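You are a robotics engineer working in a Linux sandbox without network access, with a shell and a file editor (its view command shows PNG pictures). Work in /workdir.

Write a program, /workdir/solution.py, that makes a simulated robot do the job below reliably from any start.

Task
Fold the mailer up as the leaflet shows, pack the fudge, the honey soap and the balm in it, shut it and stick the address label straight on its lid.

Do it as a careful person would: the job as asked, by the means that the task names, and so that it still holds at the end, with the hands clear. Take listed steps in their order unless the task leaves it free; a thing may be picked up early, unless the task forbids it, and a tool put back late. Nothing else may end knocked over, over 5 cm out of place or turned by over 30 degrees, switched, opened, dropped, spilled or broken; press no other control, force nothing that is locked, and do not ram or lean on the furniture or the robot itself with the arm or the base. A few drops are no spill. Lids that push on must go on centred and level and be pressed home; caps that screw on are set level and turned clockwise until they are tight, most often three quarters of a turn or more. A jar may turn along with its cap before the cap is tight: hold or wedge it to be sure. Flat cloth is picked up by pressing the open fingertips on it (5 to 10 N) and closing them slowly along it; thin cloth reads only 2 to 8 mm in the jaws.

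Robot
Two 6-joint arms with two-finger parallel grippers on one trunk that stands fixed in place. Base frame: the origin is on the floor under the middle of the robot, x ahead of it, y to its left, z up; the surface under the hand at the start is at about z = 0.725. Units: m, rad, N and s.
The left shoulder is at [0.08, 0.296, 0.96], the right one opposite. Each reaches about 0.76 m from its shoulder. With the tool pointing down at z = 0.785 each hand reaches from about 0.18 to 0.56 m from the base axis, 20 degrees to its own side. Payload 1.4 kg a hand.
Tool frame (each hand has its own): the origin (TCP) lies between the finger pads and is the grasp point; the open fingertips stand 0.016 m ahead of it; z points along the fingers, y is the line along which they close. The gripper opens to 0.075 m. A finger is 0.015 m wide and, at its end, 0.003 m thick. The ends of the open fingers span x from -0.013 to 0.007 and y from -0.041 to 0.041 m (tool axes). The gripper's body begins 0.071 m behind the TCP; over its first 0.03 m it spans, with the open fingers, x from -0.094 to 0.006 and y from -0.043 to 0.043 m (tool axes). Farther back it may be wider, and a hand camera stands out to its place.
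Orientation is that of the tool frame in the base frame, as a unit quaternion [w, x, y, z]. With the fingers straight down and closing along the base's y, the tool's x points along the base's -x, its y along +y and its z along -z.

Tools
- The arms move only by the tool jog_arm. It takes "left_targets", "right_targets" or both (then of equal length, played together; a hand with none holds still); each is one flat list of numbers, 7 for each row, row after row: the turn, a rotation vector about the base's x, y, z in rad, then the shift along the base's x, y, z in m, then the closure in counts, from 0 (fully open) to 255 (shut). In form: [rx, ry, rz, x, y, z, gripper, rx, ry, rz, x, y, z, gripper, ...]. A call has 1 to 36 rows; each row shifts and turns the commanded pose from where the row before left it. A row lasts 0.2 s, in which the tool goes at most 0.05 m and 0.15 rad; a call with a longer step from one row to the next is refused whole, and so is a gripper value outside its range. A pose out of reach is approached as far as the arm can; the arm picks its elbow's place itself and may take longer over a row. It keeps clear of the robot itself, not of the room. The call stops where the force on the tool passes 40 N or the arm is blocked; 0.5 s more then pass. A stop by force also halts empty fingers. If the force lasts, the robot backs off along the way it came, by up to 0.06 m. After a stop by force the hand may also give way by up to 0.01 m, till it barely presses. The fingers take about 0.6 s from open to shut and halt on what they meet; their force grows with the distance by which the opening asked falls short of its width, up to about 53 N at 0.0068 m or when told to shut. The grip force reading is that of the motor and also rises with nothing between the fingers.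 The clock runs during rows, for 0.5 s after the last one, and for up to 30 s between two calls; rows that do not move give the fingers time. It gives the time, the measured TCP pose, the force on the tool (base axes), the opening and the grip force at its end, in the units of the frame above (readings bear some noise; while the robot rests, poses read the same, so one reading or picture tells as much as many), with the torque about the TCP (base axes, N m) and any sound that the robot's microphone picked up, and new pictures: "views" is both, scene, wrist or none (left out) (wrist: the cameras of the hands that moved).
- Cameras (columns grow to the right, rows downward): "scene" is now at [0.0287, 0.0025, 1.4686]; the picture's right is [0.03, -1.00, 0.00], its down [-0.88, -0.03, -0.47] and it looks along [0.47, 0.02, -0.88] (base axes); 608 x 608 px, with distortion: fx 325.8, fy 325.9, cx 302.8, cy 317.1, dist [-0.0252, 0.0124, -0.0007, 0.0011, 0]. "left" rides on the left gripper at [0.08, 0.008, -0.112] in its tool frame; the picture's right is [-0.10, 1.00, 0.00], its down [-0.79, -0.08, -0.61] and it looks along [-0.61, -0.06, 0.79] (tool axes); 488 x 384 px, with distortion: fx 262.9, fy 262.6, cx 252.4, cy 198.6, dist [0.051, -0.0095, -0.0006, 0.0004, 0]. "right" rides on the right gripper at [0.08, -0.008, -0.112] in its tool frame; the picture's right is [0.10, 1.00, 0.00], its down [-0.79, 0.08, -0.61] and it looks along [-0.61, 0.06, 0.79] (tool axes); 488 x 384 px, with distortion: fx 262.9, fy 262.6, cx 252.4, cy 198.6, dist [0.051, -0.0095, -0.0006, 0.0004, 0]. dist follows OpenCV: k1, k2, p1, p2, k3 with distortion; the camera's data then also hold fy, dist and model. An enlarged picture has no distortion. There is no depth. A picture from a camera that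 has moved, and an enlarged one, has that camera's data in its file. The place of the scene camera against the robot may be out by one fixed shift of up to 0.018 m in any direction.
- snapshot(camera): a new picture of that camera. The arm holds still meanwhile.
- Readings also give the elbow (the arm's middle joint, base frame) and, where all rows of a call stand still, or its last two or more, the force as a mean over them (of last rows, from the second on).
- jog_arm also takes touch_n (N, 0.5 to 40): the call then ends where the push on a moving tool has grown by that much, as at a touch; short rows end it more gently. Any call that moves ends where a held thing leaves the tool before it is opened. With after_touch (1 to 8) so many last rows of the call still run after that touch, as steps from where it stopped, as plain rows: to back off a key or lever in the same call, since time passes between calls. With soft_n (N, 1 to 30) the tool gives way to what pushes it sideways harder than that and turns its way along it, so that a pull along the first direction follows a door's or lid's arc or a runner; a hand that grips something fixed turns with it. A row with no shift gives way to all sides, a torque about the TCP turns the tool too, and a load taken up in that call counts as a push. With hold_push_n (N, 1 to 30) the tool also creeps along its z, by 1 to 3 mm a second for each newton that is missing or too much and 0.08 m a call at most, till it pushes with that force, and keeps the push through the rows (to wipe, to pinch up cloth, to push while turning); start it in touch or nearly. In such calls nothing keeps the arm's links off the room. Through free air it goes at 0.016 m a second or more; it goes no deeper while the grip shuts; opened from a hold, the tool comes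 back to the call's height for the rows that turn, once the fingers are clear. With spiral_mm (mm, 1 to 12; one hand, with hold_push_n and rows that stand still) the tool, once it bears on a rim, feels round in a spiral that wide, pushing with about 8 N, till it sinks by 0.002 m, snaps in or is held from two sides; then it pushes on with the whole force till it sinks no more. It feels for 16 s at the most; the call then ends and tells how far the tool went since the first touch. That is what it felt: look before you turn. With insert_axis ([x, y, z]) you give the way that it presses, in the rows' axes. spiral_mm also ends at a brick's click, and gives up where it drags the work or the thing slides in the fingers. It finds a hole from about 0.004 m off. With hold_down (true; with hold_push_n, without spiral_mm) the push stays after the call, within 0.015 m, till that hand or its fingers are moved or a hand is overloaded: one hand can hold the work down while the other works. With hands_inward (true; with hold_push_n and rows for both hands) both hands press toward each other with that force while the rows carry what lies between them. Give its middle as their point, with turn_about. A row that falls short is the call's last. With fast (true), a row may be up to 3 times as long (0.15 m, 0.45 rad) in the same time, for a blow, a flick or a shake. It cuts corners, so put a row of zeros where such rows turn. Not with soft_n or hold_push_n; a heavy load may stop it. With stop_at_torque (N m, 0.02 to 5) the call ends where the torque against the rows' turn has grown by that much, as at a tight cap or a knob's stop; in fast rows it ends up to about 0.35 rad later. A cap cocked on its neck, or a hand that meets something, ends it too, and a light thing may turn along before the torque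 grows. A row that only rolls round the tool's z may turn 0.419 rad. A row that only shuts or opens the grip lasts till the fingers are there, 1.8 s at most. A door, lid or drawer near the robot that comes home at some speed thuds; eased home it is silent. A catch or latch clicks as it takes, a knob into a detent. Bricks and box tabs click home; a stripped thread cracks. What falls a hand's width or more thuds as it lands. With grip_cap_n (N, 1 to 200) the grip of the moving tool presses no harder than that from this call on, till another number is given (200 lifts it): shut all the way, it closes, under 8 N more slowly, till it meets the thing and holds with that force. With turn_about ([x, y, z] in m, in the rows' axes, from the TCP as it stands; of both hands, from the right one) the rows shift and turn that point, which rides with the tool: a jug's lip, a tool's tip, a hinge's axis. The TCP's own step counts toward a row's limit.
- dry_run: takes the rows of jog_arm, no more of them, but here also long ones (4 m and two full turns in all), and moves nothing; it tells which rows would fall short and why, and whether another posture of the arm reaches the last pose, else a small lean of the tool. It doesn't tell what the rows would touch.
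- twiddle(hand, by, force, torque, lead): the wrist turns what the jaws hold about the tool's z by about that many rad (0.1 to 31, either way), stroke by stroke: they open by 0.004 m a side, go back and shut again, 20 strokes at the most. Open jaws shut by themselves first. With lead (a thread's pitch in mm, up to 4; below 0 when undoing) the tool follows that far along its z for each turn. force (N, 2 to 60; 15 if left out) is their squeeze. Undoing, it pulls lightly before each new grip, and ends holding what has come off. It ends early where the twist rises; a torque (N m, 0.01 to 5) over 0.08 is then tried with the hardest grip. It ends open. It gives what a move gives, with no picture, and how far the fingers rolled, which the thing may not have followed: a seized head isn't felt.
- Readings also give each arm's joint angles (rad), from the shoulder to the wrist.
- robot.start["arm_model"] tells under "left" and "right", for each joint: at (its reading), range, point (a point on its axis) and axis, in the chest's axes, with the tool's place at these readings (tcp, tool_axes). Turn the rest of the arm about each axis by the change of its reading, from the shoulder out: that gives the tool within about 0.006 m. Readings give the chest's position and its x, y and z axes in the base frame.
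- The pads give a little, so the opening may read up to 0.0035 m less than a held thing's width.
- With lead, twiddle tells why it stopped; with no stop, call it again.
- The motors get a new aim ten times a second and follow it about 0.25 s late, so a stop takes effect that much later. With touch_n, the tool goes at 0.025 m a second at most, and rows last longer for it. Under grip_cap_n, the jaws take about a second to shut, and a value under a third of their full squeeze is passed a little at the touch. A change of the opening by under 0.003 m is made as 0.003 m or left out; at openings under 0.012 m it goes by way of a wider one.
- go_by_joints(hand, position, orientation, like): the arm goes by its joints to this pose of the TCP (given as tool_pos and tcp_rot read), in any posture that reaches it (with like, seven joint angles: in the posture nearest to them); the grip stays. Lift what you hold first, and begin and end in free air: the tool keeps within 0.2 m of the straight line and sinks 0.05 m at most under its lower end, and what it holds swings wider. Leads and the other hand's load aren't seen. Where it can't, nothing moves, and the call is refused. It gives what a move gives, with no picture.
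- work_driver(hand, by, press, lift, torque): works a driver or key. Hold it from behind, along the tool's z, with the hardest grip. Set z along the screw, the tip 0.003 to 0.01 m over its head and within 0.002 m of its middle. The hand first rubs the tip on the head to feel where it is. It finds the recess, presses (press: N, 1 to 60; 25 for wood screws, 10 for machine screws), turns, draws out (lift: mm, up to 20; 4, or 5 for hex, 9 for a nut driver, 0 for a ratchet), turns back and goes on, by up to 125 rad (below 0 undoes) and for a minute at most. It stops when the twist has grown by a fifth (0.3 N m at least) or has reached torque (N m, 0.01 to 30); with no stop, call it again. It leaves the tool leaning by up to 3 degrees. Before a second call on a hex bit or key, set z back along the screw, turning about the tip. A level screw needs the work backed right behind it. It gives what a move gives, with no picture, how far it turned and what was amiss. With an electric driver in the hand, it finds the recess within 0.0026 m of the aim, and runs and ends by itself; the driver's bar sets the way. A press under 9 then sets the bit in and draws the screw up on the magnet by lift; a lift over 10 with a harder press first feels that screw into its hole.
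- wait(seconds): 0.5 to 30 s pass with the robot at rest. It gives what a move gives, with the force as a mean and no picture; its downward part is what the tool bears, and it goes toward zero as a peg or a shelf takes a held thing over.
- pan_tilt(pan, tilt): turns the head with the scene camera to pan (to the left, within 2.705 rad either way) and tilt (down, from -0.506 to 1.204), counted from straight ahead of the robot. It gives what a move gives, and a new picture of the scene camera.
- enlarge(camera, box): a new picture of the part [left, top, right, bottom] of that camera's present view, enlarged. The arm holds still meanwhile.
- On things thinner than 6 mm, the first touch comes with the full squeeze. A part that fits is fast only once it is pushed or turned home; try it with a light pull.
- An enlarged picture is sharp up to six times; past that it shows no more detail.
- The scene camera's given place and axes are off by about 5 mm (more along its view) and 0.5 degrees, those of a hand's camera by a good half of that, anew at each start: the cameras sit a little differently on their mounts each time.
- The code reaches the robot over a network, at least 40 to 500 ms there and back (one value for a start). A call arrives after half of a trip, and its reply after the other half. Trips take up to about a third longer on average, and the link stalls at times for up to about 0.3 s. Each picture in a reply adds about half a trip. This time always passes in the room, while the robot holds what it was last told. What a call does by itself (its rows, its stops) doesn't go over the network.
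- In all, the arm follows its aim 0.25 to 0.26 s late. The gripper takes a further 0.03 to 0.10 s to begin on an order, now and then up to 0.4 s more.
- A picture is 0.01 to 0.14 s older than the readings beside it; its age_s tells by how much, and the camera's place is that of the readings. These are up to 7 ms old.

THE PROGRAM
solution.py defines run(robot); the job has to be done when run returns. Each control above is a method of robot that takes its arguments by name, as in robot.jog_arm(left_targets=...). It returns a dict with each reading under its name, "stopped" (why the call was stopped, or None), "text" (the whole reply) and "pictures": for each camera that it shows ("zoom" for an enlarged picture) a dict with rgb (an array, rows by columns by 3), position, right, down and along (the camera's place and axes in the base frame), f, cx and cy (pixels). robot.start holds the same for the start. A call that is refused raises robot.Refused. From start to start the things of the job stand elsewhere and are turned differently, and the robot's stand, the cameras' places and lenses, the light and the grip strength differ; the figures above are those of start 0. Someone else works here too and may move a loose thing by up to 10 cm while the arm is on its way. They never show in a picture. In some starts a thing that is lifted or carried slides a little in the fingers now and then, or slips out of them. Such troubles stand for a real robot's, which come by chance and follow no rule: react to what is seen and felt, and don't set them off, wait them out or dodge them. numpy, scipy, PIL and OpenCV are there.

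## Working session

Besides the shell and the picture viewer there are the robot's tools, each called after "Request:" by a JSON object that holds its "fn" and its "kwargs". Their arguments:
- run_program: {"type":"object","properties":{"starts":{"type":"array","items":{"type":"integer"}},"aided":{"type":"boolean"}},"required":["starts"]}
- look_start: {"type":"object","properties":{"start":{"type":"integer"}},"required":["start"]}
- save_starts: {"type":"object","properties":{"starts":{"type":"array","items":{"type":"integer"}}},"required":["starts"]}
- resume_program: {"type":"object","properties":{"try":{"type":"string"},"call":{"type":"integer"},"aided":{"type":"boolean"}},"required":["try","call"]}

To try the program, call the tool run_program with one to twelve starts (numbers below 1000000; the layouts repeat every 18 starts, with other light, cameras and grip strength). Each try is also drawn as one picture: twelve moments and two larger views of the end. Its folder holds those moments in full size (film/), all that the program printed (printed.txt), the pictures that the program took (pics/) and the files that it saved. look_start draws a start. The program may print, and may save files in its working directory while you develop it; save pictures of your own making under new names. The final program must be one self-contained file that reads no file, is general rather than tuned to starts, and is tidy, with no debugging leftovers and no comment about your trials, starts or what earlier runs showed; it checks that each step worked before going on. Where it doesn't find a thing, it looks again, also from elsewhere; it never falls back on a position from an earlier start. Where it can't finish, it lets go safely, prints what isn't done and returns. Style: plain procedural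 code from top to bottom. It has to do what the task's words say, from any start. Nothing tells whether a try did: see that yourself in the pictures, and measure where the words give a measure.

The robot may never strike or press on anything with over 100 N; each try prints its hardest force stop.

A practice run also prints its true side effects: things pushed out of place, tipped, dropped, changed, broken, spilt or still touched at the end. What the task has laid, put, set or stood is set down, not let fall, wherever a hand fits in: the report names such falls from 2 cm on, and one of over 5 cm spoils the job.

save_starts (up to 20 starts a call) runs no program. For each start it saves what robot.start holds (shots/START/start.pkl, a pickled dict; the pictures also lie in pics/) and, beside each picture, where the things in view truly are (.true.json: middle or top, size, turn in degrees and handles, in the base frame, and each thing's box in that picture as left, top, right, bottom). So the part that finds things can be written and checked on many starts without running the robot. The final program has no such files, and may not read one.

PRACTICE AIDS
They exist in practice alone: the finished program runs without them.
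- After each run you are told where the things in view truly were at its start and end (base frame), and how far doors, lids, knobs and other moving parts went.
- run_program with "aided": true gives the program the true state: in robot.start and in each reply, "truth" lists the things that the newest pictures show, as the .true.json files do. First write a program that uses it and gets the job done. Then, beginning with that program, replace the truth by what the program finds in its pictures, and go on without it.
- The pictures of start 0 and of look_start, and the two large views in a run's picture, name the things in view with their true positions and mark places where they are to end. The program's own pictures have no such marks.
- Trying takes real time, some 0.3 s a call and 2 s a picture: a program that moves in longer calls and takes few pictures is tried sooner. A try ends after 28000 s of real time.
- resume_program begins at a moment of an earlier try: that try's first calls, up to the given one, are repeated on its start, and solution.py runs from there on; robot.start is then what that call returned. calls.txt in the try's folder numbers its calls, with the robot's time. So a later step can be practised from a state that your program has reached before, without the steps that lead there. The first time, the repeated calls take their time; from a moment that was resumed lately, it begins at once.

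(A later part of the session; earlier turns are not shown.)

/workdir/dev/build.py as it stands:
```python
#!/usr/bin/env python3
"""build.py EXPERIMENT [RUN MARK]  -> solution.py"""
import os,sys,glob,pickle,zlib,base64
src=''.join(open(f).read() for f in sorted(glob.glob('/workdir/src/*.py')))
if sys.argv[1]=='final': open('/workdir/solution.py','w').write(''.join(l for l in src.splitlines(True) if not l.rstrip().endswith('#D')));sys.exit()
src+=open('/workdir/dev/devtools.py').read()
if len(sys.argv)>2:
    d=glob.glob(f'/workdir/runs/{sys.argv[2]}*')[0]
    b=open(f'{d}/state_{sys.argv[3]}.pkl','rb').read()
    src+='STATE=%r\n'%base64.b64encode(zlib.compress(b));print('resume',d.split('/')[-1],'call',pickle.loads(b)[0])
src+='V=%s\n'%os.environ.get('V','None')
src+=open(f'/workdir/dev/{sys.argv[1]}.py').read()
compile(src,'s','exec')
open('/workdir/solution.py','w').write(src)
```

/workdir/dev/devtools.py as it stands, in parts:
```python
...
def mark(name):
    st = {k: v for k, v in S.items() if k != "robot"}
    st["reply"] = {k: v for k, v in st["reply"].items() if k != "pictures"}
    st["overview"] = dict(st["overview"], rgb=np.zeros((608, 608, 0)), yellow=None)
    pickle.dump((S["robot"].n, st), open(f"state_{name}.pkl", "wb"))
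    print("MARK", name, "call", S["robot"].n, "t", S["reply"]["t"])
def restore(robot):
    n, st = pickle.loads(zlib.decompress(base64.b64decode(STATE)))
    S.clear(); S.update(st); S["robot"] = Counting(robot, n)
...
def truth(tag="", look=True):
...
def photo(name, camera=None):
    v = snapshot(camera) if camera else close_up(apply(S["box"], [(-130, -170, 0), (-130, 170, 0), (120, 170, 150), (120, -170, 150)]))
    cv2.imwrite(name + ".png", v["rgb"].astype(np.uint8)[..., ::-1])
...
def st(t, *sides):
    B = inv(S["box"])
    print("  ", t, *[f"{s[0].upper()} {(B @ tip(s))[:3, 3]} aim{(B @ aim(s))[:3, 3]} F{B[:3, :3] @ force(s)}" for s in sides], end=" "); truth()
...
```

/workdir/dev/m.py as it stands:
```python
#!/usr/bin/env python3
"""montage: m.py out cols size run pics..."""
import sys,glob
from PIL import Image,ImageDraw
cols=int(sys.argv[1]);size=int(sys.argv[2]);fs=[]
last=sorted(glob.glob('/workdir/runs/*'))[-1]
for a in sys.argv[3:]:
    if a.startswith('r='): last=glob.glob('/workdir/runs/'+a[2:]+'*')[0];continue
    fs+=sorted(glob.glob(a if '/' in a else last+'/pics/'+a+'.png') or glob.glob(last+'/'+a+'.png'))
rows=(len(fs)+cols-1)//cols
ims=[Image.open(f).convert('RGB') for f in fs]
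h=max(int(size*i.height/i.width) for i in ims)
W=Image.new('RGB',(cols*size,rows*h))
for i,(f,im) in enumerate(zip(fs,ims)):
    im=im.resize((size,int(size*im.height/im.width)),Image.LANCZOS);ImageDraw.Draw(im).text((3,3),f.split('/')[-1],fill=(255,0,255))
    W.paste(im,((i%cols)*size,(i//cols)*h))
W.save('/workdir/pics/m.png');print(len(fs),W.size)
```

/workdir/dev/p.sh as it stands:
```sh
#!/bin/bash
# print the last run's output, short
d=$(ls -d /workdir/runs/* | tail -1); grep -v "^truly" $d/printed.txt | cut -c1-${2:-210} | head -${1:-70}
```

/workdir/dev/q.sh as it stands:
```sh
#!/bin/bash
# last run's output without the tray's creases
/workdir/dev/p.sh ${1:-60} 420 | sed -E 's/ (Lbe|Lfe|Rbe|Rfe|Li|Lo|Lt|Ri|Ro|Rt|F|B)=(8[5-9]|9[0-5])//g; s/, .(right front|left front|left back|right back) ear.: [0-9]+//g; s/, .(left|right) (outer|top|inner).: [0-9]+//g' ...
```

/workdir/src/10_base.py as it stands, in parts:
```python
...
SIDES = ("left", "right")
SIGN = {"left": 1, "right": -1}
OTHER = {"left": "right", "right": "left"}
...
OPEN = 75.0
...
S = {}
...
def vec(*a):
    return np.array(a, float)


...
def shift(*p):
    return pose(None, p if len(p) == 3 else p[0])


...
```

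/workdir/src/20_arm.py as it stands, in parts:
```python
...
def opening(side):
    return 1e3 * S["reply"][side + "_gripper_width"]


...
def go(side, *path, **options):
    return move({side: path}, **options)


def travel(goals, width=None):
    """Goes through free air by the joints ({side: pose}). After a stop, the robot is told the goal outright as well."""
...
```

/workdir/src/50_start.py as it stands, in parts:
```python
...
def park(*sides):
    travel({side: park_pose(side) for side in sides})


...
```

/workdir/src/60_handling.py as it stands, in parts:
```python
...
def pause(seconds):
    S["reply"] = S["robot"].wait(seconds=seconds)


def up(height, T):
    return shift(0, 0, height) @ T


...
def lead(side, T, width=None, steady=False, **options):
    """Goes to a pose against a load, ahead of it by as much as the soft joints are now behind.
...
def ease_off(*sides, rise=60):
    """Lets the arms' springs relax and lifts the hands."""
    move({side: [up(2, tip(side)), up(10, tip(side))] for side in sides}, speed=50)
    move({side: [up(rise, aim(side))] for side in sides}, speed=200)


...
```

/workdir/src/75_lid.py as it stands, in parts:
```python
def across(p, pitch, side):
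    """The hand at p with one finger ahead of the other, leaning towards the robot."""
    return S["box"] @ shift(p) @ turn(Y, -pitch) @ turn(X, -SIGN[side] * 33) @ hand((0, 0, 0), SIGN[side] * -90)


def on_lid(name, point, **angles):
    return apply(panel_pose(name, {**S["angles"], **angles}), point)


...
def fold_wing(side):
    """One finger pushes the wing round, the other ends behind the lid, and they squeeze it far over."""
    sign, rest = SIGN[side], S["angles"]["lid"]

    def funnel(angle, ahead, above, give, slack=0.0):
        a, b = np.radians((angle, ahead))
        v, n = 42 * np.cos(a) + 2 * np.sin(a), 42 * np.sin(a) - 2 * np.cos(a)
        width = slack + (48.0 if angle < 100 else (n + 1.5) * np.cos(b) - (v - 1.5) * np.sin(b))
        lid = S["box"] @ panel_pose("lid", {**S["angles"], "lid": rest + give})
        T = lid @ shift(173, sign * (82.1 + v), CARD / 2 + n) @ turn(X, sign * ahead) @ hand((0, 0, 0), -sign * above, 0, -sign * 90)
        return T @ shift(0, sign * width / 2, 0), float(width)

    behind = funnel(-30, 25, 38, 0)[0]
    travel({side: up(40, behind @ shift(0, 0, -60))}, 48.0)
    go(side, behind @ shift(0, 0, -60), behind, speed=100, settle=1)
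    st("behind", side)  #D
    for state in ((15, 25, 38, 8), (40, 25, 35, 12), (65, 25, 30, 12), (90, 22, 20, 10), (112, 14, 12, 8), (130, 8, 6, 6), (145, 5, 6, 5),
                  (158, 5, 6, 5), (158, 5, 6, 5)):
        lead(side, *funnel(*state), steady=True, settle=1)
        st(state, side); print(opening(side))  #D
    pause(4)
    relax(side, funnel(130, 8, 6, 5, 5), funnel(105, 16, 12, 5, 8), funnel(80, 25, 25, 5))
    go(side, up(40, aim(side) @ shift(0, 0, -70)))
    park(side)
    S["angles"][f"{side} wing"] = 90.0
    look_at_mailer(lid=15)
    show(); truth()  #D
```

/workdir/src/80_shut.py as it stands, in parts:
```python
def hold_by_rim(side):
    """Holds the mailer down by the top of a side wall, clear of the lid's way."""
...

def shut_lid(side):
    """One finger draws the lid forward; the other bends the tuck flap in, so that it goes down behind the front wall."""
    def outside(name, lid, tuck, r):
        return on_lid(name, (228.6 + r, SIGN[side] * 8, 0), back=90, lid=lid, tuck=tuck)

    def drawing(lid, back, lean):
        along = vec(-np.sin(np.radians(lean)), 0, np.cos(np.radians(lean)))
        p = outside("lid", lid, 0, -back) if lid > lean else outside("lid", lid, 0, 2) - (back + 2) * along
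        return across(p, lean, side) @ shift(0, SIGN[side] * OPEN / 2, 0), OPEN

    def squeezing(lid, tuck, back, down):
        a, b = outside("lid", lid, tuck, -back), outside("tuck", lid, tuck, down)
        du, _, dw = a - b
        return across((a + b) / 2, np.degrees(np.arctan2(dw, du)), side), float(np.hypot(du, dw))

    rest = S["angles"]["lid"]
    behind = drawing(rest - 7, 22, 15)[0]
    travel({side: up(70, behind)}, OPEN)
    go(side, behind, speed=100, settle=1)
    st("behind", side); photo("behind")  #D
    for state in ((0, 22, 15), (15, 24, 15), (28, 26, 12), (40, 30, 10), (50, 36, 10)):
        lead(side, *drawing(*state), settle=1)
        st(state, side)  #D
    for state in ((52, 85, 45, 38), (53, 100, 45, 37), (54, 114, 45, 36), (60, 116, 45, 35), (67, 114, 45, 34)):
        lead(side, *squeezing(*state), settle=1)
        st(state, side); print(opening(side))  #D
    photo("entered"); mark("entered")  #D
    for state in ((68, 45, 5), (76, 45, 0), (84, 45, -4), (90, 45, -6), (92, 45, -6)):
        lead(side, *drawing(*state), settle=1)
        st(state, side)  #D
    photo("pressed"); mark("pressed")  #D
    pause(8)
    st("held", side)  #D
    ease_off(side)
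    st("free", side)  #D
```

View /workdir/pics/m.png

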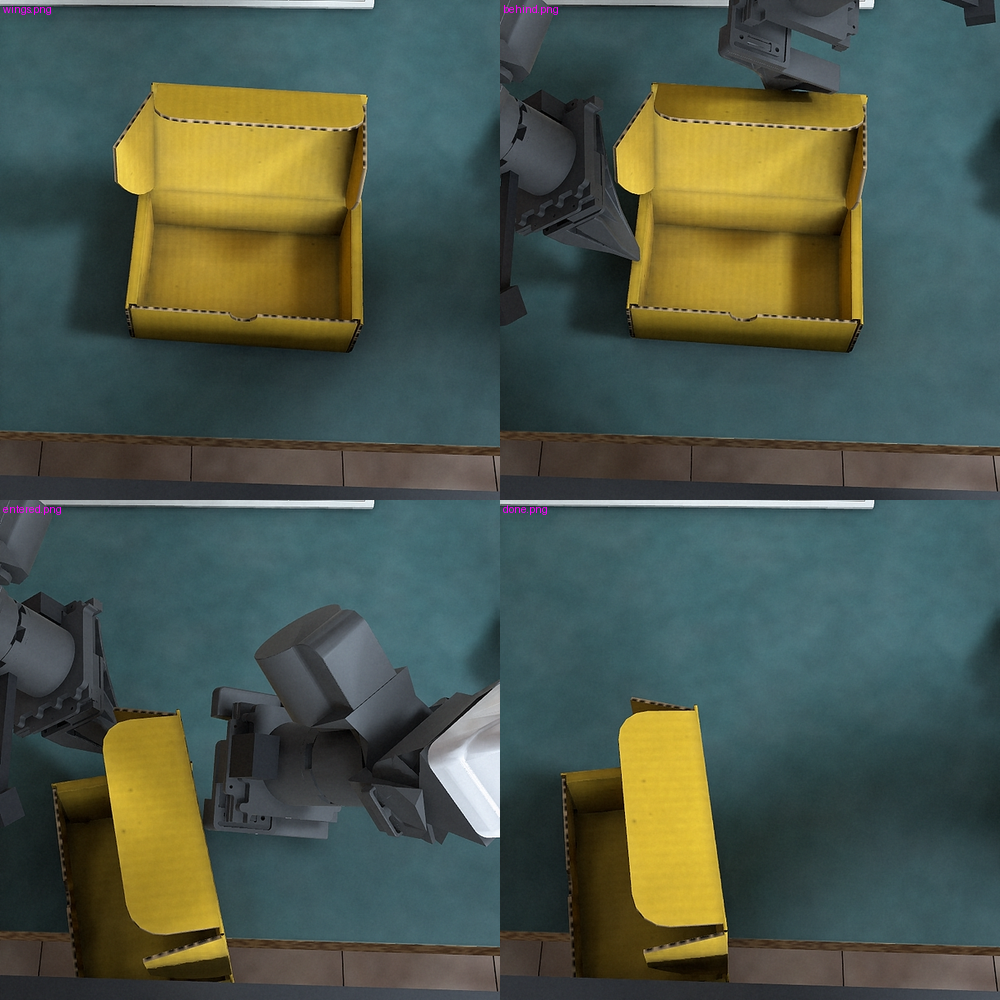

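```bash
cd /workdir && python - <<'EOF'
p='src/75_lid.py'; s=open(p).read()
s=s.replace('''        width = slack + (48.0 if angle < 100 else (n + 1.5) * np.cos(b) - (v - 1.5) * np.sin(b))''','''        width = 56.0 if angle < 100 else slack + (n + 1.5) * np.cos(b) - (v - 1.5) * np.sin(b)''')
s=s.replace('''shift(0, 0, -60))}, 48.0)''','''shift(0, 0, -60))}, 56.0)''')
s=s.replace('''(112, 14, 12, 8), (130, 8, 6, 6), (145, 5, 6, 5),''','''(112, 14, 12, 8, 11), (130, 8, 6, 6, 3), (145, 5, 6, 5),''')
s=s.replace('''funnel(105, 16, 12, 5, 8)''','''funnel(105, 16, 12, 5, 11)''')
open(p,'w').write(s)
EOF
python dev/build.py y4 081 rwing
```

```text
resume 081_start0 call 477
```

Request:
{"fn": "resume_program", "kwargs": {"try": "081_start0", "call": 477, "aided": true}}

```text
start 0: the program ran to its end; ended at 807 s after 101 calls; force stops 0; side effects: none; picture: runs/083_start0/film.png
truly, at the start (base frame, m): mailer middle [0.406, -0.031, 0.726], turned -90.0 degrees; fudge middle [0.55, 0.192, 0.734], turned 158.0 degrees; mailer inside top [0.41, -0.031, 0.728], turned -90.0 degrees; honey soap middle [0.38, 0.367, 0.734], turned -55.0 degrees; balm middle [0.502, 0.295, 0.734], turned 175.0 degrees; address label middle [0.464, -0.336, 0.8], turned -123.0 degrees; mailer left inner wall middle [0.405, 0.164, 0.726], turned to 0.0 degrees (shut 90.0, open 0.0); mailer left wall top middle [0.405, 0.129, 0.726], turned to 0.0 degrees (shut 90.0, open 0.0); mailer left outer wall middle [0.406, 0.094, 0.726], turned to -0.0 degrees (shut 90.0, open 0.0); label feeder middle [0.498, -0.358, 0.762], turned -123.0 degrees; mailer left front ear middle [0.319, 0.084, 0.726], turned to -0.0 degrees (shut 90.0, open 0.0); mailer left back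 ear middle [0.492, 0.085, 0.726], turned to 0.0 degrees (shut 90.0, open 0.0); mailer left lid wing middle [0.58, 0.075, 0.726], turned to 0.0 degrees (shut 90.0, open 0.0); mailer front wall middle [0.318, -0.031, 0.726], turned to 0.0 degrees (shut 90.0, open 0.0); mailer right inner wall middle [0.406, -0.225, 0.726], turned to 0.0 degrees (shut 90.0, open 0.0); mailer back wall middle [0.494, -0.03, 0.726], turned to -0.0 degrees (shut 90.0, open 0.0)
truly, at the end (base frame, m): mailer middle [0.327, -0.023, 0.726], turned -111.0 degrees; fudge middle [0.449, 0.441, 0.734], turned -120.0 degrees; honey soap middle [0.38, 0.367, 0.734], turned -55.0 degrees; balm middle [0.502, 0.295, 0.734], turned 175.0 degrees; address label middle [0.464, -0.336, 0.8], turned -123.0 degrees; label feeder middle [0.498, -0.358, 0.762], turned -123.0 degrees; mailer right wall top middle [0.295, -0.107, 0.789], turned to 90.9 degrees (shut 90.0, open 0.0); mailer right lid wing middle [0.295, -0.099, 0.804], turned to 88.9 degrees (shut 90.0, open 0.0); mailer right outer wall middle [0.294, -0.11, 0.758], turned to 89.6 degrees (shut 90.0, open 0.0); mailer right inner wall middle [0.297, -0.104, 0.758], turned to 88.5 degrees (shut 90.0, open 0.0)
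truly, parts that move: mailer left inner wall turns from 90 (shut) to 0 (open) degrees: 0 at the start, 0 to 94.5 on the way, 94.5 at the end; mailer left wall top turns from 90 (shut) to 0 (open) degrees: 0 at the start, 0 to 86.2 on the way, 84.8 at the end; mailer left outer wall turns from 90 (shut) to 0 (open) degrees: -0 at the start, -0 to 90.4 on the way, 89.6 at the end; mailer left front ear turns from 90 (shut) to 0 (open) degrees: -0 at the start, -0 to 90 on the way, 89.5 at the end; mailer left back ear turns from 90 (shut) to 0 (open) degrees: 0 at the start, 0 to 0 on the way, 0 at the end; mailer left lid wing turns from 90 (shut) to 0 (open) degrees: 0 at the start, 0 to 156.5 on the way, 92.1 at the end; mailer front wall turns from 90 (shut) to 0 (open) degrees: 0 at the start, 0 to 91.2 on the way, 90.7 at the end; mailer right inner wall turns from 90 (shut) to 0 (open) degrees: 0 at the start, 0 to 88.5 on the way, 88.5 at the end
im[ 28.   -8.2 114.7] F[-2.1 -2.4  2.5] T 544  box[361, -21, 726],-91,0 B=91 F=90 Lfe=90 Li=94 Lw=92 Lo=90 Lt=85 L=51 Rw=88 Rt=91 T=78
   (52, 85, 45, 38) R [-21.   -6.4 105.9] aim[-31.7 -10.  102.1] F[4.8 2.5 2.1] T 546  box[322, -23, 726],-113,0 B=91 F=90 Lfe=90 Li=94 Lw=92 Lo=90 Lt=85 L=59 Ri=88 Rw=88 Rt=91 T=78
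63.3
   (53, 100, 45, 37) R [-25.5  -5.5 102.5] aim[-32.1 -11.8  96.3] F[4.3 2.1 1. ] T 548  box[322, -23, 726],-113,0 B=91 F=90 Lfe=90 Li=94 Lw=92 Lo=90 Lt=85 L=64 Ri=88 Rw=88 Rt=91 T=78
55.1
   (54, 114, 45, 36) R [-24.2  -9.9  95.3] aim[-24.5 -14.5  91.8] F[2.  2.  1.9] T 550  box[322, -23, 726],-113,0 B=91 F=90 Lfe=90 Li=94 Lw=92 Lo=90 Lt=85 L=68 Ri=88 Rw=89 Rt=91 T=78
47.1
   (60, 116, 45, 35) R [-22.7 -10.4  88.5] aim[-20.7 -12.8  87.6] F[1.2 0.4 2.2] T 552  box[322, -23, 726],-113,0 B=91 F=90 Lfe=90 Li=94 Lw=92 Lo=90 Lt=85 L=76 Ri=88 Rw=89 Rt=91 T=78
47.1
   (67, 114, 45, 34) R [-23.9  -9.3  82.6] aim[-21.9 -10.5  81.4] F[-3.  -2.3  9.4] T 554  box[322, -23, 726],-113,0 B=91 F=91 Lfe=90 Li=94 Lw=92 Lo=90 Lt=85 L=85 Ri=88 Rw=89 Rt=91 T=63
47.1
MARK entered call 555 t 769.8
   (68, 45, 5) R [ 36.6 -10.2  90.5] aim[36.6 -9.  89.8] F[-3.7 -0.9  1.2] T 557  box[327, -23, 726],-111,0 B=90 F=91 Lfe=90 Li=94 Lw=92 Lo=90 Lt=85 L=51 Ri=88 Rw=89 Rt=91 T=64
   (76, 45, 0) R [34.  -7.4 83.1] aim[31.8 -6.8 80.3] F[-2.6 -1.5  3.3] T 559  box[327, -23, 726],-111,0 B=91 F=91 Lfe=90 Li=94 Lw=92 Lo=90 Lt=85 L=60 Ri=88 Rw=89 Rt=91 T=64
   (84, 45, -4) R [29.  -6.  70.1] aim[27.6 -7.4 67. ] F[-2.5 -1.6  5.3] T 561  box[327, -23, 726],-111,0 B=91 F=91 Lfe=90 Li=94 Lw=92 Lo=90 Lt=85 L=80 Ri=88 Rw=89 Rt=91 T=64
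   (90, 45, -6) R [28.9 -5.9 65.8] aim[27.7 -9.5 58.6] F[-1.4 -3.3  9.4] T 563  box[327, -23, 726],-111,0 B=91 F=91 Lfe=90 Li=94 Lw=92 Lo=90 Lt=85 L=85 Ri=88 Rw=89 Rt=91 T=64
   (92, 45, -6) R [28.4 -6.6 63.8] aim[ 28.  -11.6  52.3] F[ 4.9 -3.8 19. ] T 565  box[327, -23, 726],-111,0 B=91 F=91 Lfe=90 Li=94 Lw=92 Lo=90 Lt=85 L=85 Ri=88 Rw=89 Rt=91 T=62
MARK pressed call 566 t 777.3
   held R [29.1 -6.1 64.6] aim[ 28.  -11.6  52.3] F[ 3.  -3.6 16.5] T 568  box[327, -23, 726],-111,0 B=91 F=91 Lfe=90 Li=94 Lw=92 Lo=90 Lt=85 L=85 Ri=88 Rw=89 Rt=91 T=61
   free R [ 28.5  -8.1 133.4] aim[ 29.1  -6.1 134.6] F[-0.4 -0.6 -1.5] T 571  box[327, -23, 726],-111,0 B=91 F=91 Lfe=90 Li=94 Lw=92 Lo=90 Lt=85 L=53 Ri=88 Rw=89 Rt=91 T=63
T 575  box[327, -23, 726],-111,0 Ri=88 Rw=89 Ro=90 Rt=91
T 577  box[327, -23, 726],-111,0 Ri=88 Rw=89 Ro=90 Rt=91
MARK shut call 577 t 806.1
```

```bash
cd /workdir && dev/q.sh 100 170 | sed -n 5,34p; python dev/m.py 2 500 wings behind entered done
```

```text
8.9
   behind L [118.5 127.9 103.3] aim[118.1 129.3 101.8] F[ 0.2 -0.7  0.9] T 494  box[363, -19, 726],-90,0 Lw=27 L=-17 Rw=87
   (15, 25, 38, 8) L [ 80.3 136.5 112.9] aim[ 80.6 136.3 113.4] F[ 2.6  0.9 -1.1] T 496  box[363, -19, 726],-90,0 Lw=32 L=-13 Rw=87
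56.800000000000004
   (40, 25, 35, 12) L [ 63.7 127.6 119. ] aim[ 61.2 127.2 118.4] F[ 3.6  0.8 -0.6] T 498  box[363, -19, 726],-90,0 Lw=52 Rw=87
56.800000000000004
   (65, 25, 30, 12) L [ 53.1 115.4 117.5] aim[ 46.7 113.1 118.1] F[ 1.9  0.  -1.6] T 500  box[363, -19, 727],-90,0 Lw=69 Rw=87
56.800000000000004
   (90, 22, 20, 10) L [ 43.6  95.2 117.4] aim[ 40.5  92.9 119.9] F[-0.4  0.8  1.9] T 502  box[363, -19, 727],-90,0 Lw=92 L=-13 Rw=87
56.800000000000004
   (112, 14, 12, 8, 11) L [ 50.1  74.6 119.8] aim[ 48.3  73.  122. ] F[-0.7  1.   1.2] T 504  box[363, -19, 728],-90,1 Lw=110 L=-15 Rw=87 T=79
54.0
   (130, 8, 6, 6, 3) L [ 56.5  60.4 119.6] aim[ 51.   58.8 121.1] F[-1.7  3.7  3. ] T 506  box[367, -21, 728],-92,1 Lw=121 L=-13 Rw=87 T=79
41.2
   (145, 5, 6, 5) L [ 59.8  50.6 120.2] aim[ 51.5  48.9 120.8] F[0.1 3.5 0.5] T 508  box[366, -22, 728],-92,1 Lw=139 L=-12 Rw=87 T=79
30.200000000000003
   (158, 5, 6, 5) L [ 57.5  44.6 117.7] aim[ 52.9  43.3 118.8] F[ 3.8  1.7 -2.6] T 510  box[362, -22, 726],-90,0 Lw=155 L=-13 Rw=87 T=78
21.1
   (158, 5, 6, 5) L [ 58.   43.4 117.7] aim[ 56.7  43.6 119.2] F[ 3.1  2.  -1.9] T 512  box[362, -22, 726],-90,0 Lw=156 L=-13 Rw=87 T=78
20.7
  SEEN  [383.4 -23.5] 0.2 {'left wing': 96, 'back': 90, 'lid': -16, 'front': 90, 'tuck': 83, 'right wing': 95}
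T 518  box[362, -22, 726],-90,0 L=-16 Rw=87
  SEEN  [384.4 -21.4] 0.3 {'left wing': 95, 'back': 90, 'lid': -16, 'front': 90, 'tuck': 90, 'right wing': 91}
T 524  box[363, -20, 726],-90,0 Rw=87
MARK wings call 524 t 740.6
   rim L [-12.3  91.4  65.7] aim[-12.  100.9  55.7] F[-0.4  1.  10.8] T 530  box[363, -20, 726],-90,0 Lw=92 L=-16 T=78
   behind R [143.9  -8.9 154.9] aim[143.7  -8.  152.8] F[ 0.4 -0.8  1.4] T 533  box[363, -20, 726],-90,0 Lw=92 L=-16 Rw=87 T=78
   (0, 22, 15) R [103.6  -7.5 160.7] aim[100.2  -7.1 160.1] F[ 2.6 -0.2  0.8] T 536  box[363, -20, 726],-90,0 Lw=92 L=2 Rw=87 T=78
   (15, 24, 15) R [ 73.3  -8.3 156.4] aim[ 68.6  -7.9 156.1] F[ 5.6  1.6 -0.2] T 538  box[363, -20, 726],-90,0 Lw=92 L=18 Rw=87 T=78
   (28, 26, 12) R [ 57.4  -8.6 148.2] aim[ 50.5  -7.7 146.2] F[3.9 2.  0.9] T 540  box[361, -21, 726],-91,0 Lw=92 L=25 Rw=87 T=78
4 (1000, 1000)
```

View /workdir/pics/m.png

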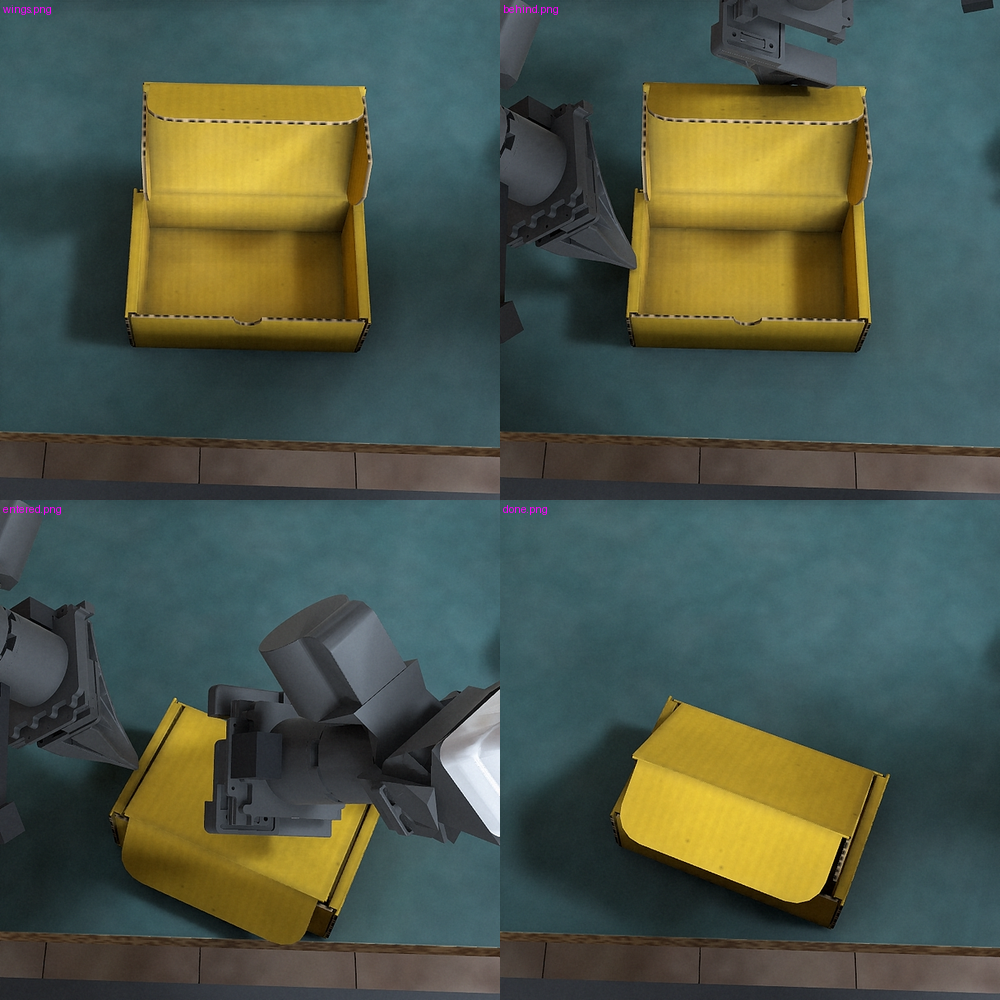

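```bash
cd /workdir && sed -i 's/across(p, lean, side) @ shift(0, SIGN\[side\] \* OPEN \/ 2, 0)/across(p, lean, side) @ shift(0, -SIGN[side] * OPEN \/ 2, 0)/' src/80_shut.py && cat > dev/y5.py <<'EOF'
def run(robot):
    restore(robot)
    hold_by_rim("left")
    shut_lid("right")
    ease_off("left"); park(*SIDES); truth(); pause(10); truth(); mark("shut")
    photo("done")
EOF
python dev/build.py y5 083 wings
```

```text
resume 083_start0 call 524
```

Request:
{"fn": "resume_program", "kwargs": {"try": "083_start0", "call": 524, "aided": true}}

```text
start 0: the program ran to its end; ended at 808 s after 55 calls; force stops 0; side effects: none; picture: runs/084_start0/film.png
truly, at the start (base frame, m): mailer middle [0.406, -0.031, 0.726], turned -90.0 degrees; fudge middle [0.55, 0.192, 0.734], turned 158.0 degrees; mailer inside top [0.41, -0.031, 0.728], turned -90.0 degrees; honey soap middle [0.38, 0.367, 0.734], turned -55.0 degrees; balm middle [0.502, 0.295, 0.734], turned 175.0 degrees; address label middle [0.464, -0.336, 0.8], turned -123.0 degrees; mailer left inner wall middle [0.405, 0.164, 0.726], turned to 0.0 degrees (shut 90.0, open 0.0); mailer left wall top middle [0.405, 0.129, 0.726], turned to 0.0 degrees (shut 90.0, open 0.0); mailer left outer wall middle [0.406, 0.094, 0.726], turned to -0.0 degrees (shut 90.0, open 0.0); label feeder middle [0.498, -0.358, 0.762], turned -123.0 degrees; mailer left front ear middle [0.319, 0.084, 0.726], turned to -0.0 degrees (shut 90.0, open 0.0); mailer left back ear middle [0.492, 0.085, 0.726], turned to 0.0 degrees (shut 90.0, open 0.0); mailer left lid wing middle [0.58, 0.075, 0.726], turned to 0.0 degrees (shut 90.0, open 0.0); mailer front wall middle [0.318, -0.031, 0.726],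 turned to 0.0 degrees (shut 90.0, open 0.0); mailer right inner wall middle [0.406, -0.225, 0.726], turned to 0.0 degrees (shut 90.0, open 0.0); mailer back wall middle [0.494, -0.03, 0.726], turned to -0.0 degrees (shut 90.0, open 0.0)
truly, at the end (base frame, m): mailer middle [0.348, -0.02, 0.726], turned -97.0 degrees; fudge middle [0.449, 0.441, 0.734], turned -120.0 degrees; honey soap middle [0.38, 0.367, 0.734], turned -55.0 degrees; balm middle [0.502, 0.295, 0.734], turned 175.0 degrees; address label middle [0.464, -0.336, 0.8], turned -123.0 degrees; label feeder middle [0.498, -0.358, 0.762], turned -123.0 degrees; mailer right wall top middle [0.337, -0.11, 0.789], turned to 90.8 degrees (shut 90.0, open 0.0); mailer right lid wing middle [0.334, -0.102, 0.802], turned to 88.9 degrees (shut 90.0, open 0.0); mailer right outer wall middle [0.337, -0.113, 0.758], turned to 89.6 degrees (shut 90.0, open 0.0); mailer right inner wall middle [0.337, -0.106, 0.758], turned to 88.5 degrees (shut 90.0, open 0.0)
truly, parts that move: mailer left inner wall turns from 90 (shut) to 0 (open) degrees: 0 at the start, 0 to 94.6 on the way, 94.6 at the end; mailer left wall top turns from 90 (shut) to 0 (open) degrees: 0 at the start, 0 to 86.2 on the way, 84.7 at the end; mailer left outer wall turns from 90 (shut) to 0 (open) degrees: -0 at the start, -0 to 90.4 on the way, 89.6 at the end; mailer left front ear turns from 90 (shut) to 0 (open) degrees: -0 at the start, -0 to 90 on the way, 89.5 at the end; mailer left back ear turns from 90 (shut) to 0 (open) degrees: 0 at the start, 0 to 0 on the way, 0 at the end; mailer left lid wing turns from 90 (shut) to 0 (open) degrees: 0 at the start, 0 to 156.5 on the way, 92.1 at the end; mailer front wall turns from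 90 (shut) to 0 (open) degrees: 0 at the start, 0 to 91.2 on the way, 90.7 at the end; mailer right inner wall turns from 90 (shut) to 0 (open) degrees: 0 at the start, 0 to 88.5 on the way, 88.5 at the end
 Lfe=90 Li=94 Lw=92 Lo=90 Lt=85 L=43 Ri=88 Rw=88 Rt=91 T=80
   (52, 85, 45, 38) R [-10.4  -4.7 107.3] aim[-42.1 -12.3  97.4] F[ 0.2 -2.5  9.6] T 545  box[363, -20, 726],-90,0 B=91 F=90 Lfe=90 Li=94 Lw=92 Lo=90 Lt=85 L=36 Rw=88 Rt=91 T=115
63.3
   (53, 100, 45, 37) R [-34.3  -8.2  96.6] aim[-53.1 -16.5  89.6] F[5.2 1.3 2.2] T 547  box[349, -23, 726],-97,0 F=90 Lfe=90 Li=94 Lw=92 Lo=90 Lt=85 L=54 Ri=88 Rw=88 Rt=91 T=115
55.5
   [stop] 548 stopped in row 3 (right hand): the held thing left the tool; the commanded pose is now the measured one
   (54, 114, 45, 36) R [-26.5  -9.3  97.8] aim[-26.5  -9.3  97.8] F[-0.6 -1.3  1.3] T 549  box[352, -22, 726],-95,0 F=90 Lfe=90 Li=94 Lw=92 Lo=90 Lt=85 L=53 Ri=88 Rw=88 Rt=91 T=124
47.7
   (60, 116, 45, 35) R [-24.2  -8.2  89.1] aim[-20.5  -8.   90.8] F[0.  0.4 2.9] T 551  box[355, -21, 726],-94,0 F=90 Lfe=90 Li=94 Lw=92 Lo=90 Lt=85 L=60 Ri=88 Rw=88 Rt=91 T=130
44.8
   (67, 114, 45, 34) R [-22.6  -7.7  83. ] aim[-20.3  -7.8  83.8] F[0.  0.5 2.3] T 553  box[358, -20, 726],-93,0 F=90 Lfe=90 Li=95 Lw=92 Lo=90 Lt=85 L=64 Ri=88 Rw=88 Rt=91 T=130
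44.8
MARK entered call 554 t 769.8
   (68, 45, 5) R [-23.9  -4.6  91.8] aim[-37.5  -8.   86.2] F[-0.1 -0.6  4.1] T 556  box[359, -20, 726],-92,0 F=90 Lfe=90 Li=95 Lw=92 Lo=90 Lt=85 L=48 Ri=88 Rw=88 Rt=91 T=105
   (76, 45, 0) R [-45.4  -6.2  81.4] aim[-57.2 -11.5  77.9] F[1.9 1.  4.3] T 558  box[349, -21, 726],-96,0 F=90 Lfe=90 Li=95 Lw=92 Lo=90 Lt=85 L=74 Ri=88 Rw=89 Rt=91 T=80
   (84, 45, -4) R [-46.8  -6.5  75.5] aim[-56.9 -13.1  72. ] F[-1.6 -1.3  5.9] T 560  box[349, -21, 726],-96,0 F=90 Lfe=90 Li=95 Lw=92 Lo=90 Lt=85 L=83 Ri=88 Rw=89 Rt=91 T=71
   (90, 45, -6) R [-46.9  -5.9  73.9] aim[-55.5 -14.5  66.3] F[-2.6 -3.7 14.9] T 562  box[349, -21, 726],-96,0 F=91 Lfe=90 Li=95 Lw=92 Lo=90 Lt=85 L=86 Ri=88 Rw=89 Rt=91 T=58
   (92, 45, -6) R [-47.4  -7.   70.9] aim[-54.1 -16.8  59.7] F[-4.3 -6.8 25.6] T 564  box[349, -21, 726],-96,0 F=91 Lfe=90 Li=95 Lw=92 Lo=90 Lt=85 L=86 Ri=88 Rw=89 Rt=91 T=51
MARK pressed call 565 t 777.1
   held R [-47.   -6.2  71.5] aim[-54.1 -16.8  59.7] F[-4.4 -5.4 25. ] T 567  box[349, -20, 726],-96,0 F=91 Lfe=90 Li=95 Lw=92 Lo=90 Lt=85 L=87 Ri=88 Rw=89 Rt=91 T=44
   free R [-48.6  -7.5 137.8] aim[-47.   -6.2 141.5] F[-0.1  1.1 -2.2] T 570  box[348, -20, 726],-97,0 B=91 F=91 Lfe=90 Li=95 Lw=92 Lo=90 Lt=85 L=54 Rw=89 Rt=91 T=64
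T 576  box[348, -20, 726],-97,0 Ri=88 Rw=89 Ro=90 Rt=91
T 578  box[348, -20, 726],-97,0 Ri=88 Rw=89 Ro=90 Rt=91
MARK shut call 578 t 807.6
```

```bash
cd /workdir && dev/q.sh 100 170 | head -14; python dev/m.py 2 400 behind entered pressed done
```

```text
   rim L [-10.9  91.2  65.7] aim[-12.  100.9  55.7] F[-2.2  1.5 10.2] T 529  box[363, -20, 726],-90,0 Lw=92 L=-16 T=78
   behind R [ 71.2  -9.6 134.5] aim[ 71.3  -8.  133.3] F[0.5 0.3 2. ] T 532  box[364, -20, 726],-90,0 Lw=92 L=-14 Rw=87 T=81
   (0, 22, 15) R [ 29.   -7.3 141.5] aim[ 28.   -6.4 141.7] F[ 3.5  2.3 -0.5] T 535  box[364, -20, 726],-90,0 Lw=92 L=-2 Rw=87 T=80
   (15, 24, 15) R [  1.9  -7.3 138.5] aim[ -1.4  -7.1 137.5] F[3.4 1.8 1. ] T 537  box[363, -20, 726],-90,0 Lw=92 L=11 Rw=87 T=80
   (28, 26, 12) R [-13.   -6.7 133.2] aim[-21.4  -8.  129.8] F[ 0.8 -1.5 -0.8] T 539  box[363, -20, 726],-90,0 Lw=92 L=21 Rw=87 T=80
   (40, 30, 10) R [-25.7  -6.  123.5] aim[-38.9  -9.5 116.5] F[ 2.1 -0.1  4.5] T 541  box[363, -20, 726],-90,0 Lw=92 L=33 Rw=87 T=80
   (50, 36, 10) R [-32.9  -6.7 109.4] aim[-49.2 -11.8  99.3] F[-2.3 -4.3 13. ] T 543  box[363, -20, 726],-90,0 Lw=92 L=43 Rw=88 T=80
   (52, 85, 45, 38) R [-10.4  -4.7 107.3] aim[-42.1 -12.3  97.4] F[ 0.2 -2.5  9.6] T 545  box[363, -20, 726],-90,0 Lw=92 L=36 Rw=88 T=115
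63.3
   (53, 100, 45, 37) R [-34.3  -8.2  96.6] aim[-53.1 -16.5  89.6] F[5.2 1.3 2.2] T 547  box[349, -23, 726],-97,0 Lw=92 L=54 Rw=88 T=115
55.5
   [stop] 548 stopped in row 3 (right hand): the held thing left the tool; the commanded pose is now the measured one
   (54, 114, 45, 36) R [-26.5  -9.3  97.8] aim[-26.5  -9.3  97.8] F[-0.6 -1.3  1.3] T 549  box[352, -22, 726],-95,0 Lw=92 L=53 Rw=88 T=124
47.7
4 (800, 800)
```

View /workdir/pics/m.png

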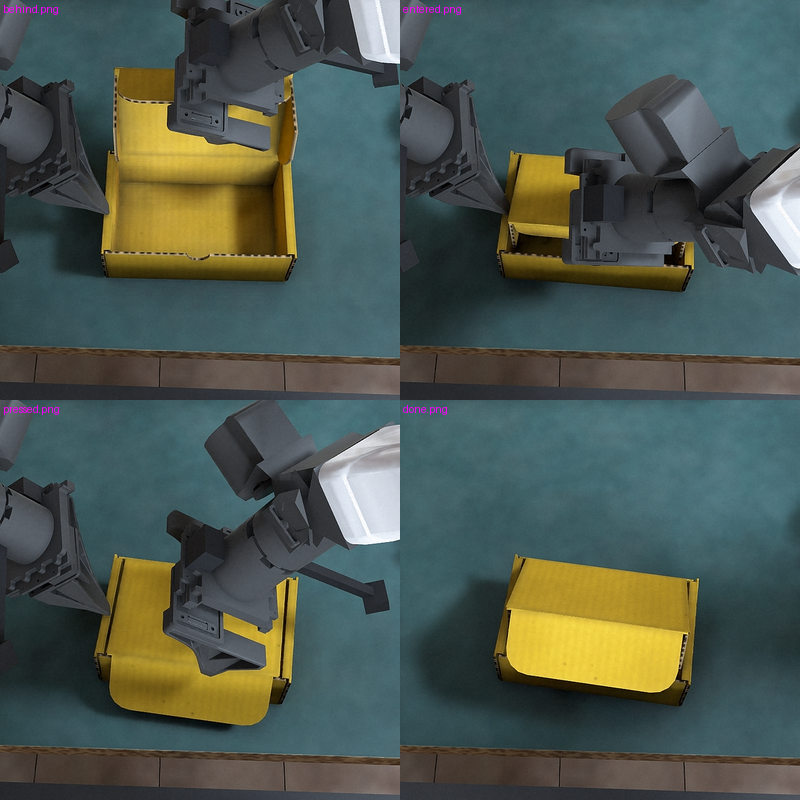

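```bash
cd /workdir && python - <<'EOF'
p='src/80_shut.py'; s=open(p).read()
i=s.index('def shut_lid')
s=s[:i]+'''def shut_lid(side):
    """One finger draws the lid forward; the other bends the tuck flap in, so that it goes down behind the front wall."""
    def outside(name, lid, tuck, r):
        return on_lid(name, (228.6 + r, SIGN[side] * 8, 0), back=90, lid=lid, tuck=tuck)

    def drawing(lid, lean, width=OPEN, back=31):
        along = vec(-np.sin(np.radians(lean)), 0, np.cos(np.radians(lean)))
        p = outside("lid", lid, 0, -back) if lid > lean else outside("lid", lid, 0, 2) - (back + 2) * along
        return across(p, lean, side) @ shift(0, -SIGN[side] * width / 2, 0), width

    def squeezing(lid, tuck):
        du, _, dw = outside("lid", lid, tuck, -31) - outside("tuck", lid, tuck, 28)
        return drawing(lid, np.degrees(np.arctan2(dw, du)), float(np.hypot(du, dw)))

    behind = drawing(S["angles"]["lid"] - 7, 15, back=20)[0]
    travel({side: up(70, behind)}, OPEN)
    go(side, behind, speed=100, settle=1)
    st("behind", side); photo("behind")  #D
    for state in ((0, 15, OPEN, 28), (15, 10), (28, 3), (40, -6), (48, -12), (48, -10, 62.0)):
        lead(side, *drawing(*state), settle=1)
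        st(state, side)  #D
    for state in ((50, 80), (51, 92)):
        lead(side, *squeezing(*state), settle=1)
        st(state, side); print(opening(side))  #D
    ease_off(OTHER[side])
    for state in ((52, 103), (54, 114), (62, 116), (71, 112)):
        lead(side, *squeezing(*state), settle=1)
        st(state, side); print(opening(side))  #D
    photo("entered"); mark("entered")  #D
    for state in ((73, 18, 43.0), (76, 12, 48.0), (83, 8, 50.0), (90, 5, 50.0), (92, 5, 50.0)):
        lead(side, *drawing(*state), settle=1)
        st(state, side)  #D
    photo("pressed"); mark("pressed")  #D
    pause(8)
    st("held", side)  #D
    ease_off(side)
    st("free", side)  #D
'''
open(p,'w').write(s)
EOF
sed -i 's/ease_off("left"); park/park/' dev/y5.py; python dev/build.py y5 083 wings
```

```text
resume 083_start0 call 524
```

Request:
{"fn": "resume_program", "kwargs": {"try": "083_start0", "call": 524, "aided": true}}

```text
start 0: the program ran to its end; ended at 816 s after 59 calls; force stops 0; side effects: none; picture: runs/085_start0/film.png
truly, at the start (base frame, m): mailer middle [0.406, -0.031, 0.726], turned -90.0 degrees; fudge middle [0.55, 0.192, 0.734], turned 158.0 degrees; mailer inside top [0.41, -0.031, 0.728], turned -90.0 degrees; honey soap middle [0.38, 0.367, 0.734], turned -55.0 degrees; balm middle [0.502, 0.295, 0.734], turned 175.0 degrees; address label middle [0.464, -0.336, 0.8], turned -123.0 degrees; mailer left inner wall middle [0.405, 0.164, 0.726], turned to 0.0 degrees (shut 90.0, open 0.0); mailer left wall top middle [0.405, 0.129, 0.726], turned to 0.0 degrees (shut 90.0, open 0.0); mailer left outer wall middle [0.406, 0.094, 0.726], turned to -0.0 degrees (shut 90.0, open 0.0); label feeder middle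 [0.498, -0.358, 0.762], turned -123.0 degrees; mailer left front ear middle [0.319, 0.084, 0.726], turned to -0.0 degrees (shut 90.0, open 0.0); mailer left back ear middle [0.492, 0.085, 0.726], turned to 0.0 degrees (shut 90.0, open 0.0); mailer left lid wing middle [0.58, 0.075, 0.726], turned to 0.0 degrees (shut 90.0, open 0.0); mailer front wall middle [0.318, -0.031, 0.726], turned to 0.0 degrees (shut 90.0, open 0.0); mailer right inner wall middle [0.406, -0.225, 0.726], turned to 0.0 degrees (shut 90.0, open 0.0); mailer back wall middle [0.494, -0.03, 0.726], turned to -0.0 degrees (shut 90.0, open 0.0)
truly, at the end (base frame, m): mailer middle [0.378, -0.019, 0.726], turned -85.0 degrees; fudge middle [0.449, 0.441, 0.734], turned -120.0 degrees; honey soap middle [0.38, 0.367, 0.734], turned -55.0 degrees; balm middle [0.502, 0.295, 0.734], turned 175.0 degrees; address label middle [0.464, -0.336, 0.8], turned -123.0 degrees; label feeder middle [0.498, -0.358, 0.762], turned -123.0 degrees; mailer right lid wing middle [0.385, -0.101, 0.811], turned to 88.7 degrees (shut 90.0, open 0.0); mailer right wall top middle [0.386, -0.109, 0.789], turned to 90.9 degrees (shut 90.0, open 0.0); mailer right outer wall middle [0.386, -0.112, 0.758], turned to 89.6 degrees (shut 90.0, open 0.0)
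truly, parts that move: mailer left inner wall turns from 90 (shut) to 0 (open) degrees: 0 at the start, 0 to 94.6 on the way, 94.6 at the end; mailer left wall top turns from 90 (shut) to 0 (open) degrees: 0 at the start, 0 to 84.9 on the way, 84.7 at the end; mailer left outer wall turns from 90 (shut) to 0 (open) degrees: -0 at the start, -0 to 90.4 on the way, 89.6 at the end; mailer left front ear turns from 90 (shut) to 0 (open) degrees: -0 at the start, -0 to -0 on the way, -0 at the end; mailer left back ear turns from 90 (shut) to 0 (open) degrees: 0 at the start, 0 to 0 on the way, 0 at the end; mailer left lid wing turns from 90 (shut) to 0 (open) degrees: 0 at the start, 0 to 92.2 on the way, 92.1 at the end; mailer front wall turns from 90 (shut) to 0 (open) degrees: 0 at the start, 0 to 90.3 on the way, 90.2 at the end; mailer right inner wall turns from 90 (shut) to 0 (open) degrees: 0 at the start, 0 to 88.4 on the way, 88.4 at the end
(50, 80) R [-35.5  -8.  117.4] aim[-26.3  -8.  116.7] F[1.3 0.6 3.1] T 547  box[332, -19, 726],-106,0 B=91 F=90 Li=94 Lw=92 Lo=90 Lt=85 L=35 Rw=88 Rt=91 T=127
45.6
   (51, 92) R [-22.9  -7.8 114.3] aim[-16.1  -8.  114. ] F[1.1 1.  1.7] T 549  box[339, -20, 726],-103,0 B=91 F=90 Li=94 Lw=92 Lo=90 Lt=85 L=31 Rw=88 Rt=91 T=135
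42.8
   (52, 103) R [-20.4  -6.3 112.5] aim[-17.6  -8.2 110.5] F[0.9 1.3 2.9] T 553  box[339, -19, 726],-103,0 B=91 F=90 Li=94 Lw=92 Lo=90 Lt=85 L=31 Rw=88 Rt=91 T=142
38.199999999999996
   (54, 114) R [-20.4  -6.1 107.8] aim[-20.2  -9.9 104.9] F[1.9 1.4 3.6] T 555  box[338, -19, 726],-104,0 B=91 F=90 Li=94 Lw=92 Lt=85 L=34 Ri=88 Rw=88 Rt=91 T=148
33.4
   (62, 116) R [-22.5  -5.4  98.9] aim[-27.1 -12.   92.2] F[1.9 1.5 2.8] T 557  box[339, -19, 726],-103,0 B=91 F=90 Lw=92 Lt=85 L=41 Ri=88 Rw=88 Ro=90 Rt=91 T=150
33.4
   (71, 112) R [-26.7  -4.9  88.5] aim[-36.3 -15.   74.7] F[ 0.3 -0.2  6.6] T 559  box[339, -19, 726],-103,0 B=91 F=90 Lw=92 Lt=85 L=49 Ri=88 Rw=88 Ro=90 Rt=91 T=149
34.6
MARK entered call 560 t 775.8
   (73, 18, 43.0) R [-29.5  -4.   87.3] aim[-50.5 -18.3  70.6] F[1.2 0.1 6.7] T 562  box[339, -19, 726],-103,0 B=91 F=90 Lw=92 Lt=85 L=50 Ri=88 Rw=88 Ro=90 Rt=91 T=145
   (76, 12, 48.0) R [-36.4  -4.7  85.2] aim[-65.3 -22.5  66.1] F[-3.2 -4.1 17. ] T 564  box[338, -19, 726],-103,0 B=91 F=90 Lw=92 Lt=85 L=52 Ri=88 Rw=88 Ro=90 Rt=91 T=137
   (83, 8, 50.0) R [-33.3   0.9  79.3] aim[-76.  -25.9  55.6] F[-2.5 -2.2 20.6] T 566  box[345, -13, 727],-98,0 B=91 F=90 Lw=92 Lt=85 L=57 Ri=88 Rw=88 Ro=90 Rt=91 T=134
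   (90, 5, 50.0) R [-24.   -1.3  73.4] aim[-91.  -35.1  45.1] F[ 1.1 -5.8 25.1] T 568  box[346, -13, 738],-98,12 B=91 F=90 Lw=92 Lt=85 L=70 Ri=88 Rw=89 Ro=90 Rt=91 T=134
   (92, 5, 50.0) R [-24.   -1.4  69.4] aim[-114.4  -43.1   38.9] F[ 3.9 -7.7 30. ] T 570  box[347, -13, 741],-98,15 B=91 F=90 Lw=92 Lt=85 L=75 Ri=88 Rw=89 Ro=90 Rt=91 T=133
MARK pressed call 571 t 784.1
   held R [-23.8  -0.4  68.2] aim[-114.4  -43.1   38.9] F[ 3.2 -6.4 26.4] T 573  box[346, -11, 742],-98,17 B=91 F=90 Lw=92 Lt=85 L=77 Ri=88 Rw=89 Ro=90 Rt=91 T=133
   [stop] 574 stopped in row 12 (right hand): the held thing left the tool; the commanded pose is now the measured one
   free R [-13.9   4.1 141.7] aim[-10.6   6.4 146.3] F[-0.8 -0.1 -2.7] T 576  box[371, -9, 726],-90,0 F=90 Li=95 Lw=92 Lo=90 Lt=85 L=50 Ri=88 Rw=89 Rt=91 T=88
T 580  box[378, -19, 726],-85,0 Rw=89 Ro=90 Rt=91
T 582  box[378, -19, 726],-85,0 Rw=89 Ro=90 Rt=91
MARK shut call 582 t 815.2
```

```bash
cd /workdir && dev/q.sh 100 170 | head -16; python dev/m.py 2 400 behind entered pressed done
```

```text
   rim L [-10.7  91.5  66. ] aim[-12.  100.9  55.7] F[-2.3  1.3 10.4] T 529  box[363, -20, 726],-90,0 Lw=92 L=-16 T=78
   behind R [ 71.   -9.6 137.3] aim[ 70.7  -8.  135.3] F[-0.3 -0.2  1.8] T 532  box[364, -20, 726],-90,0 Lw=92 L=-14 Rw=87 T=80
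   (0, 15, 75.0, 28) R [ 33.   -6.4 136.8] aim[ 29.2  -6.5 135. ] F[ 4.   2.9 -0.1] T 535  box[364, -20, 726],-90,0 Lw=92 L=-3 Rw=87 T=80
   (15, 10) R [  5.1  -7.4 134. ] aim[ -3.2  -8.3 132.2] F[3.4 2.2 0.4] T 537  box[363, -20, 726],-90,0 Lw=92 L=9 Rw=87 T=80
   (28, 3) R [-14.5  -9.3 134.1] aim[-24.9  -9.1 131.3] F[-1.5 -2.2  0.6] T 539  box[359, -21, 726],-92,0 Lw=92 L=20 Rw=87 T=80
   (40, -6) R [-23.   -7.4 132.5] aim[-40.5  -7.8 128. ] F[-0.5 -4.2  9. ] T 541  box[359, -21, 726],-92,0 Lw=92 L=28 Rw=87 T=78
   (48, -12) R [-23.4  -8.3 131.1] aim[-54.7  -8.2 123.2] F[ 0.1 -8.1 22.5] T 543  box[359, -21, 726],-92,0 Lw=92 L=25 Rw=87 T=78
   [stop] 544 stopped in row 2 (right hand): the held thing left the tool; the commanded pose is now the measured one
   (48, -10, 62.0) R [-44.3  -5.3 117.2] aim[-44.3  -5.3 117.2] F[-0.4 -1.1  2.7] T 545  box[333, -20, 726],-105,0 Lw=92 L=40 Rw=88 T=102
   (50, 80) R [-35.5  -8.  117.4] aim[-26.3  -8.  116.7] F[1.3 0.6 3.1] T 547  box[332, -19, 726],-106,0 Lw=92 L=35 Rw=88 T=127
45.6
   (51, 92) R [-22.9  -7.8 114.3] aim[-16.1  -8.  114. ] F[1.1 1.  1.7] T 549  box[339, -20, 726],-103,0 Lw=92 L=31 Rw=88 T=135
42.8
   (52, 103) R [-20.4  -6.3 112.5] aim[-17.6  -8.2 110.5] F[0.9 1.3 2.9] T 553  box[339, -19, 726],-103,0 Lw=92 L=31 Rw=88 T=142
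38.199999999999996
   (54, 114) R [-20.4  -6.1 107.8] aim[-20.2  -9.9 104.9] F[1.9 1.4 3.6] T 555  box[338, -19, 726],-104,0 Lw=92 L=34 Rw=88 T=148
4 (800, 800)
```

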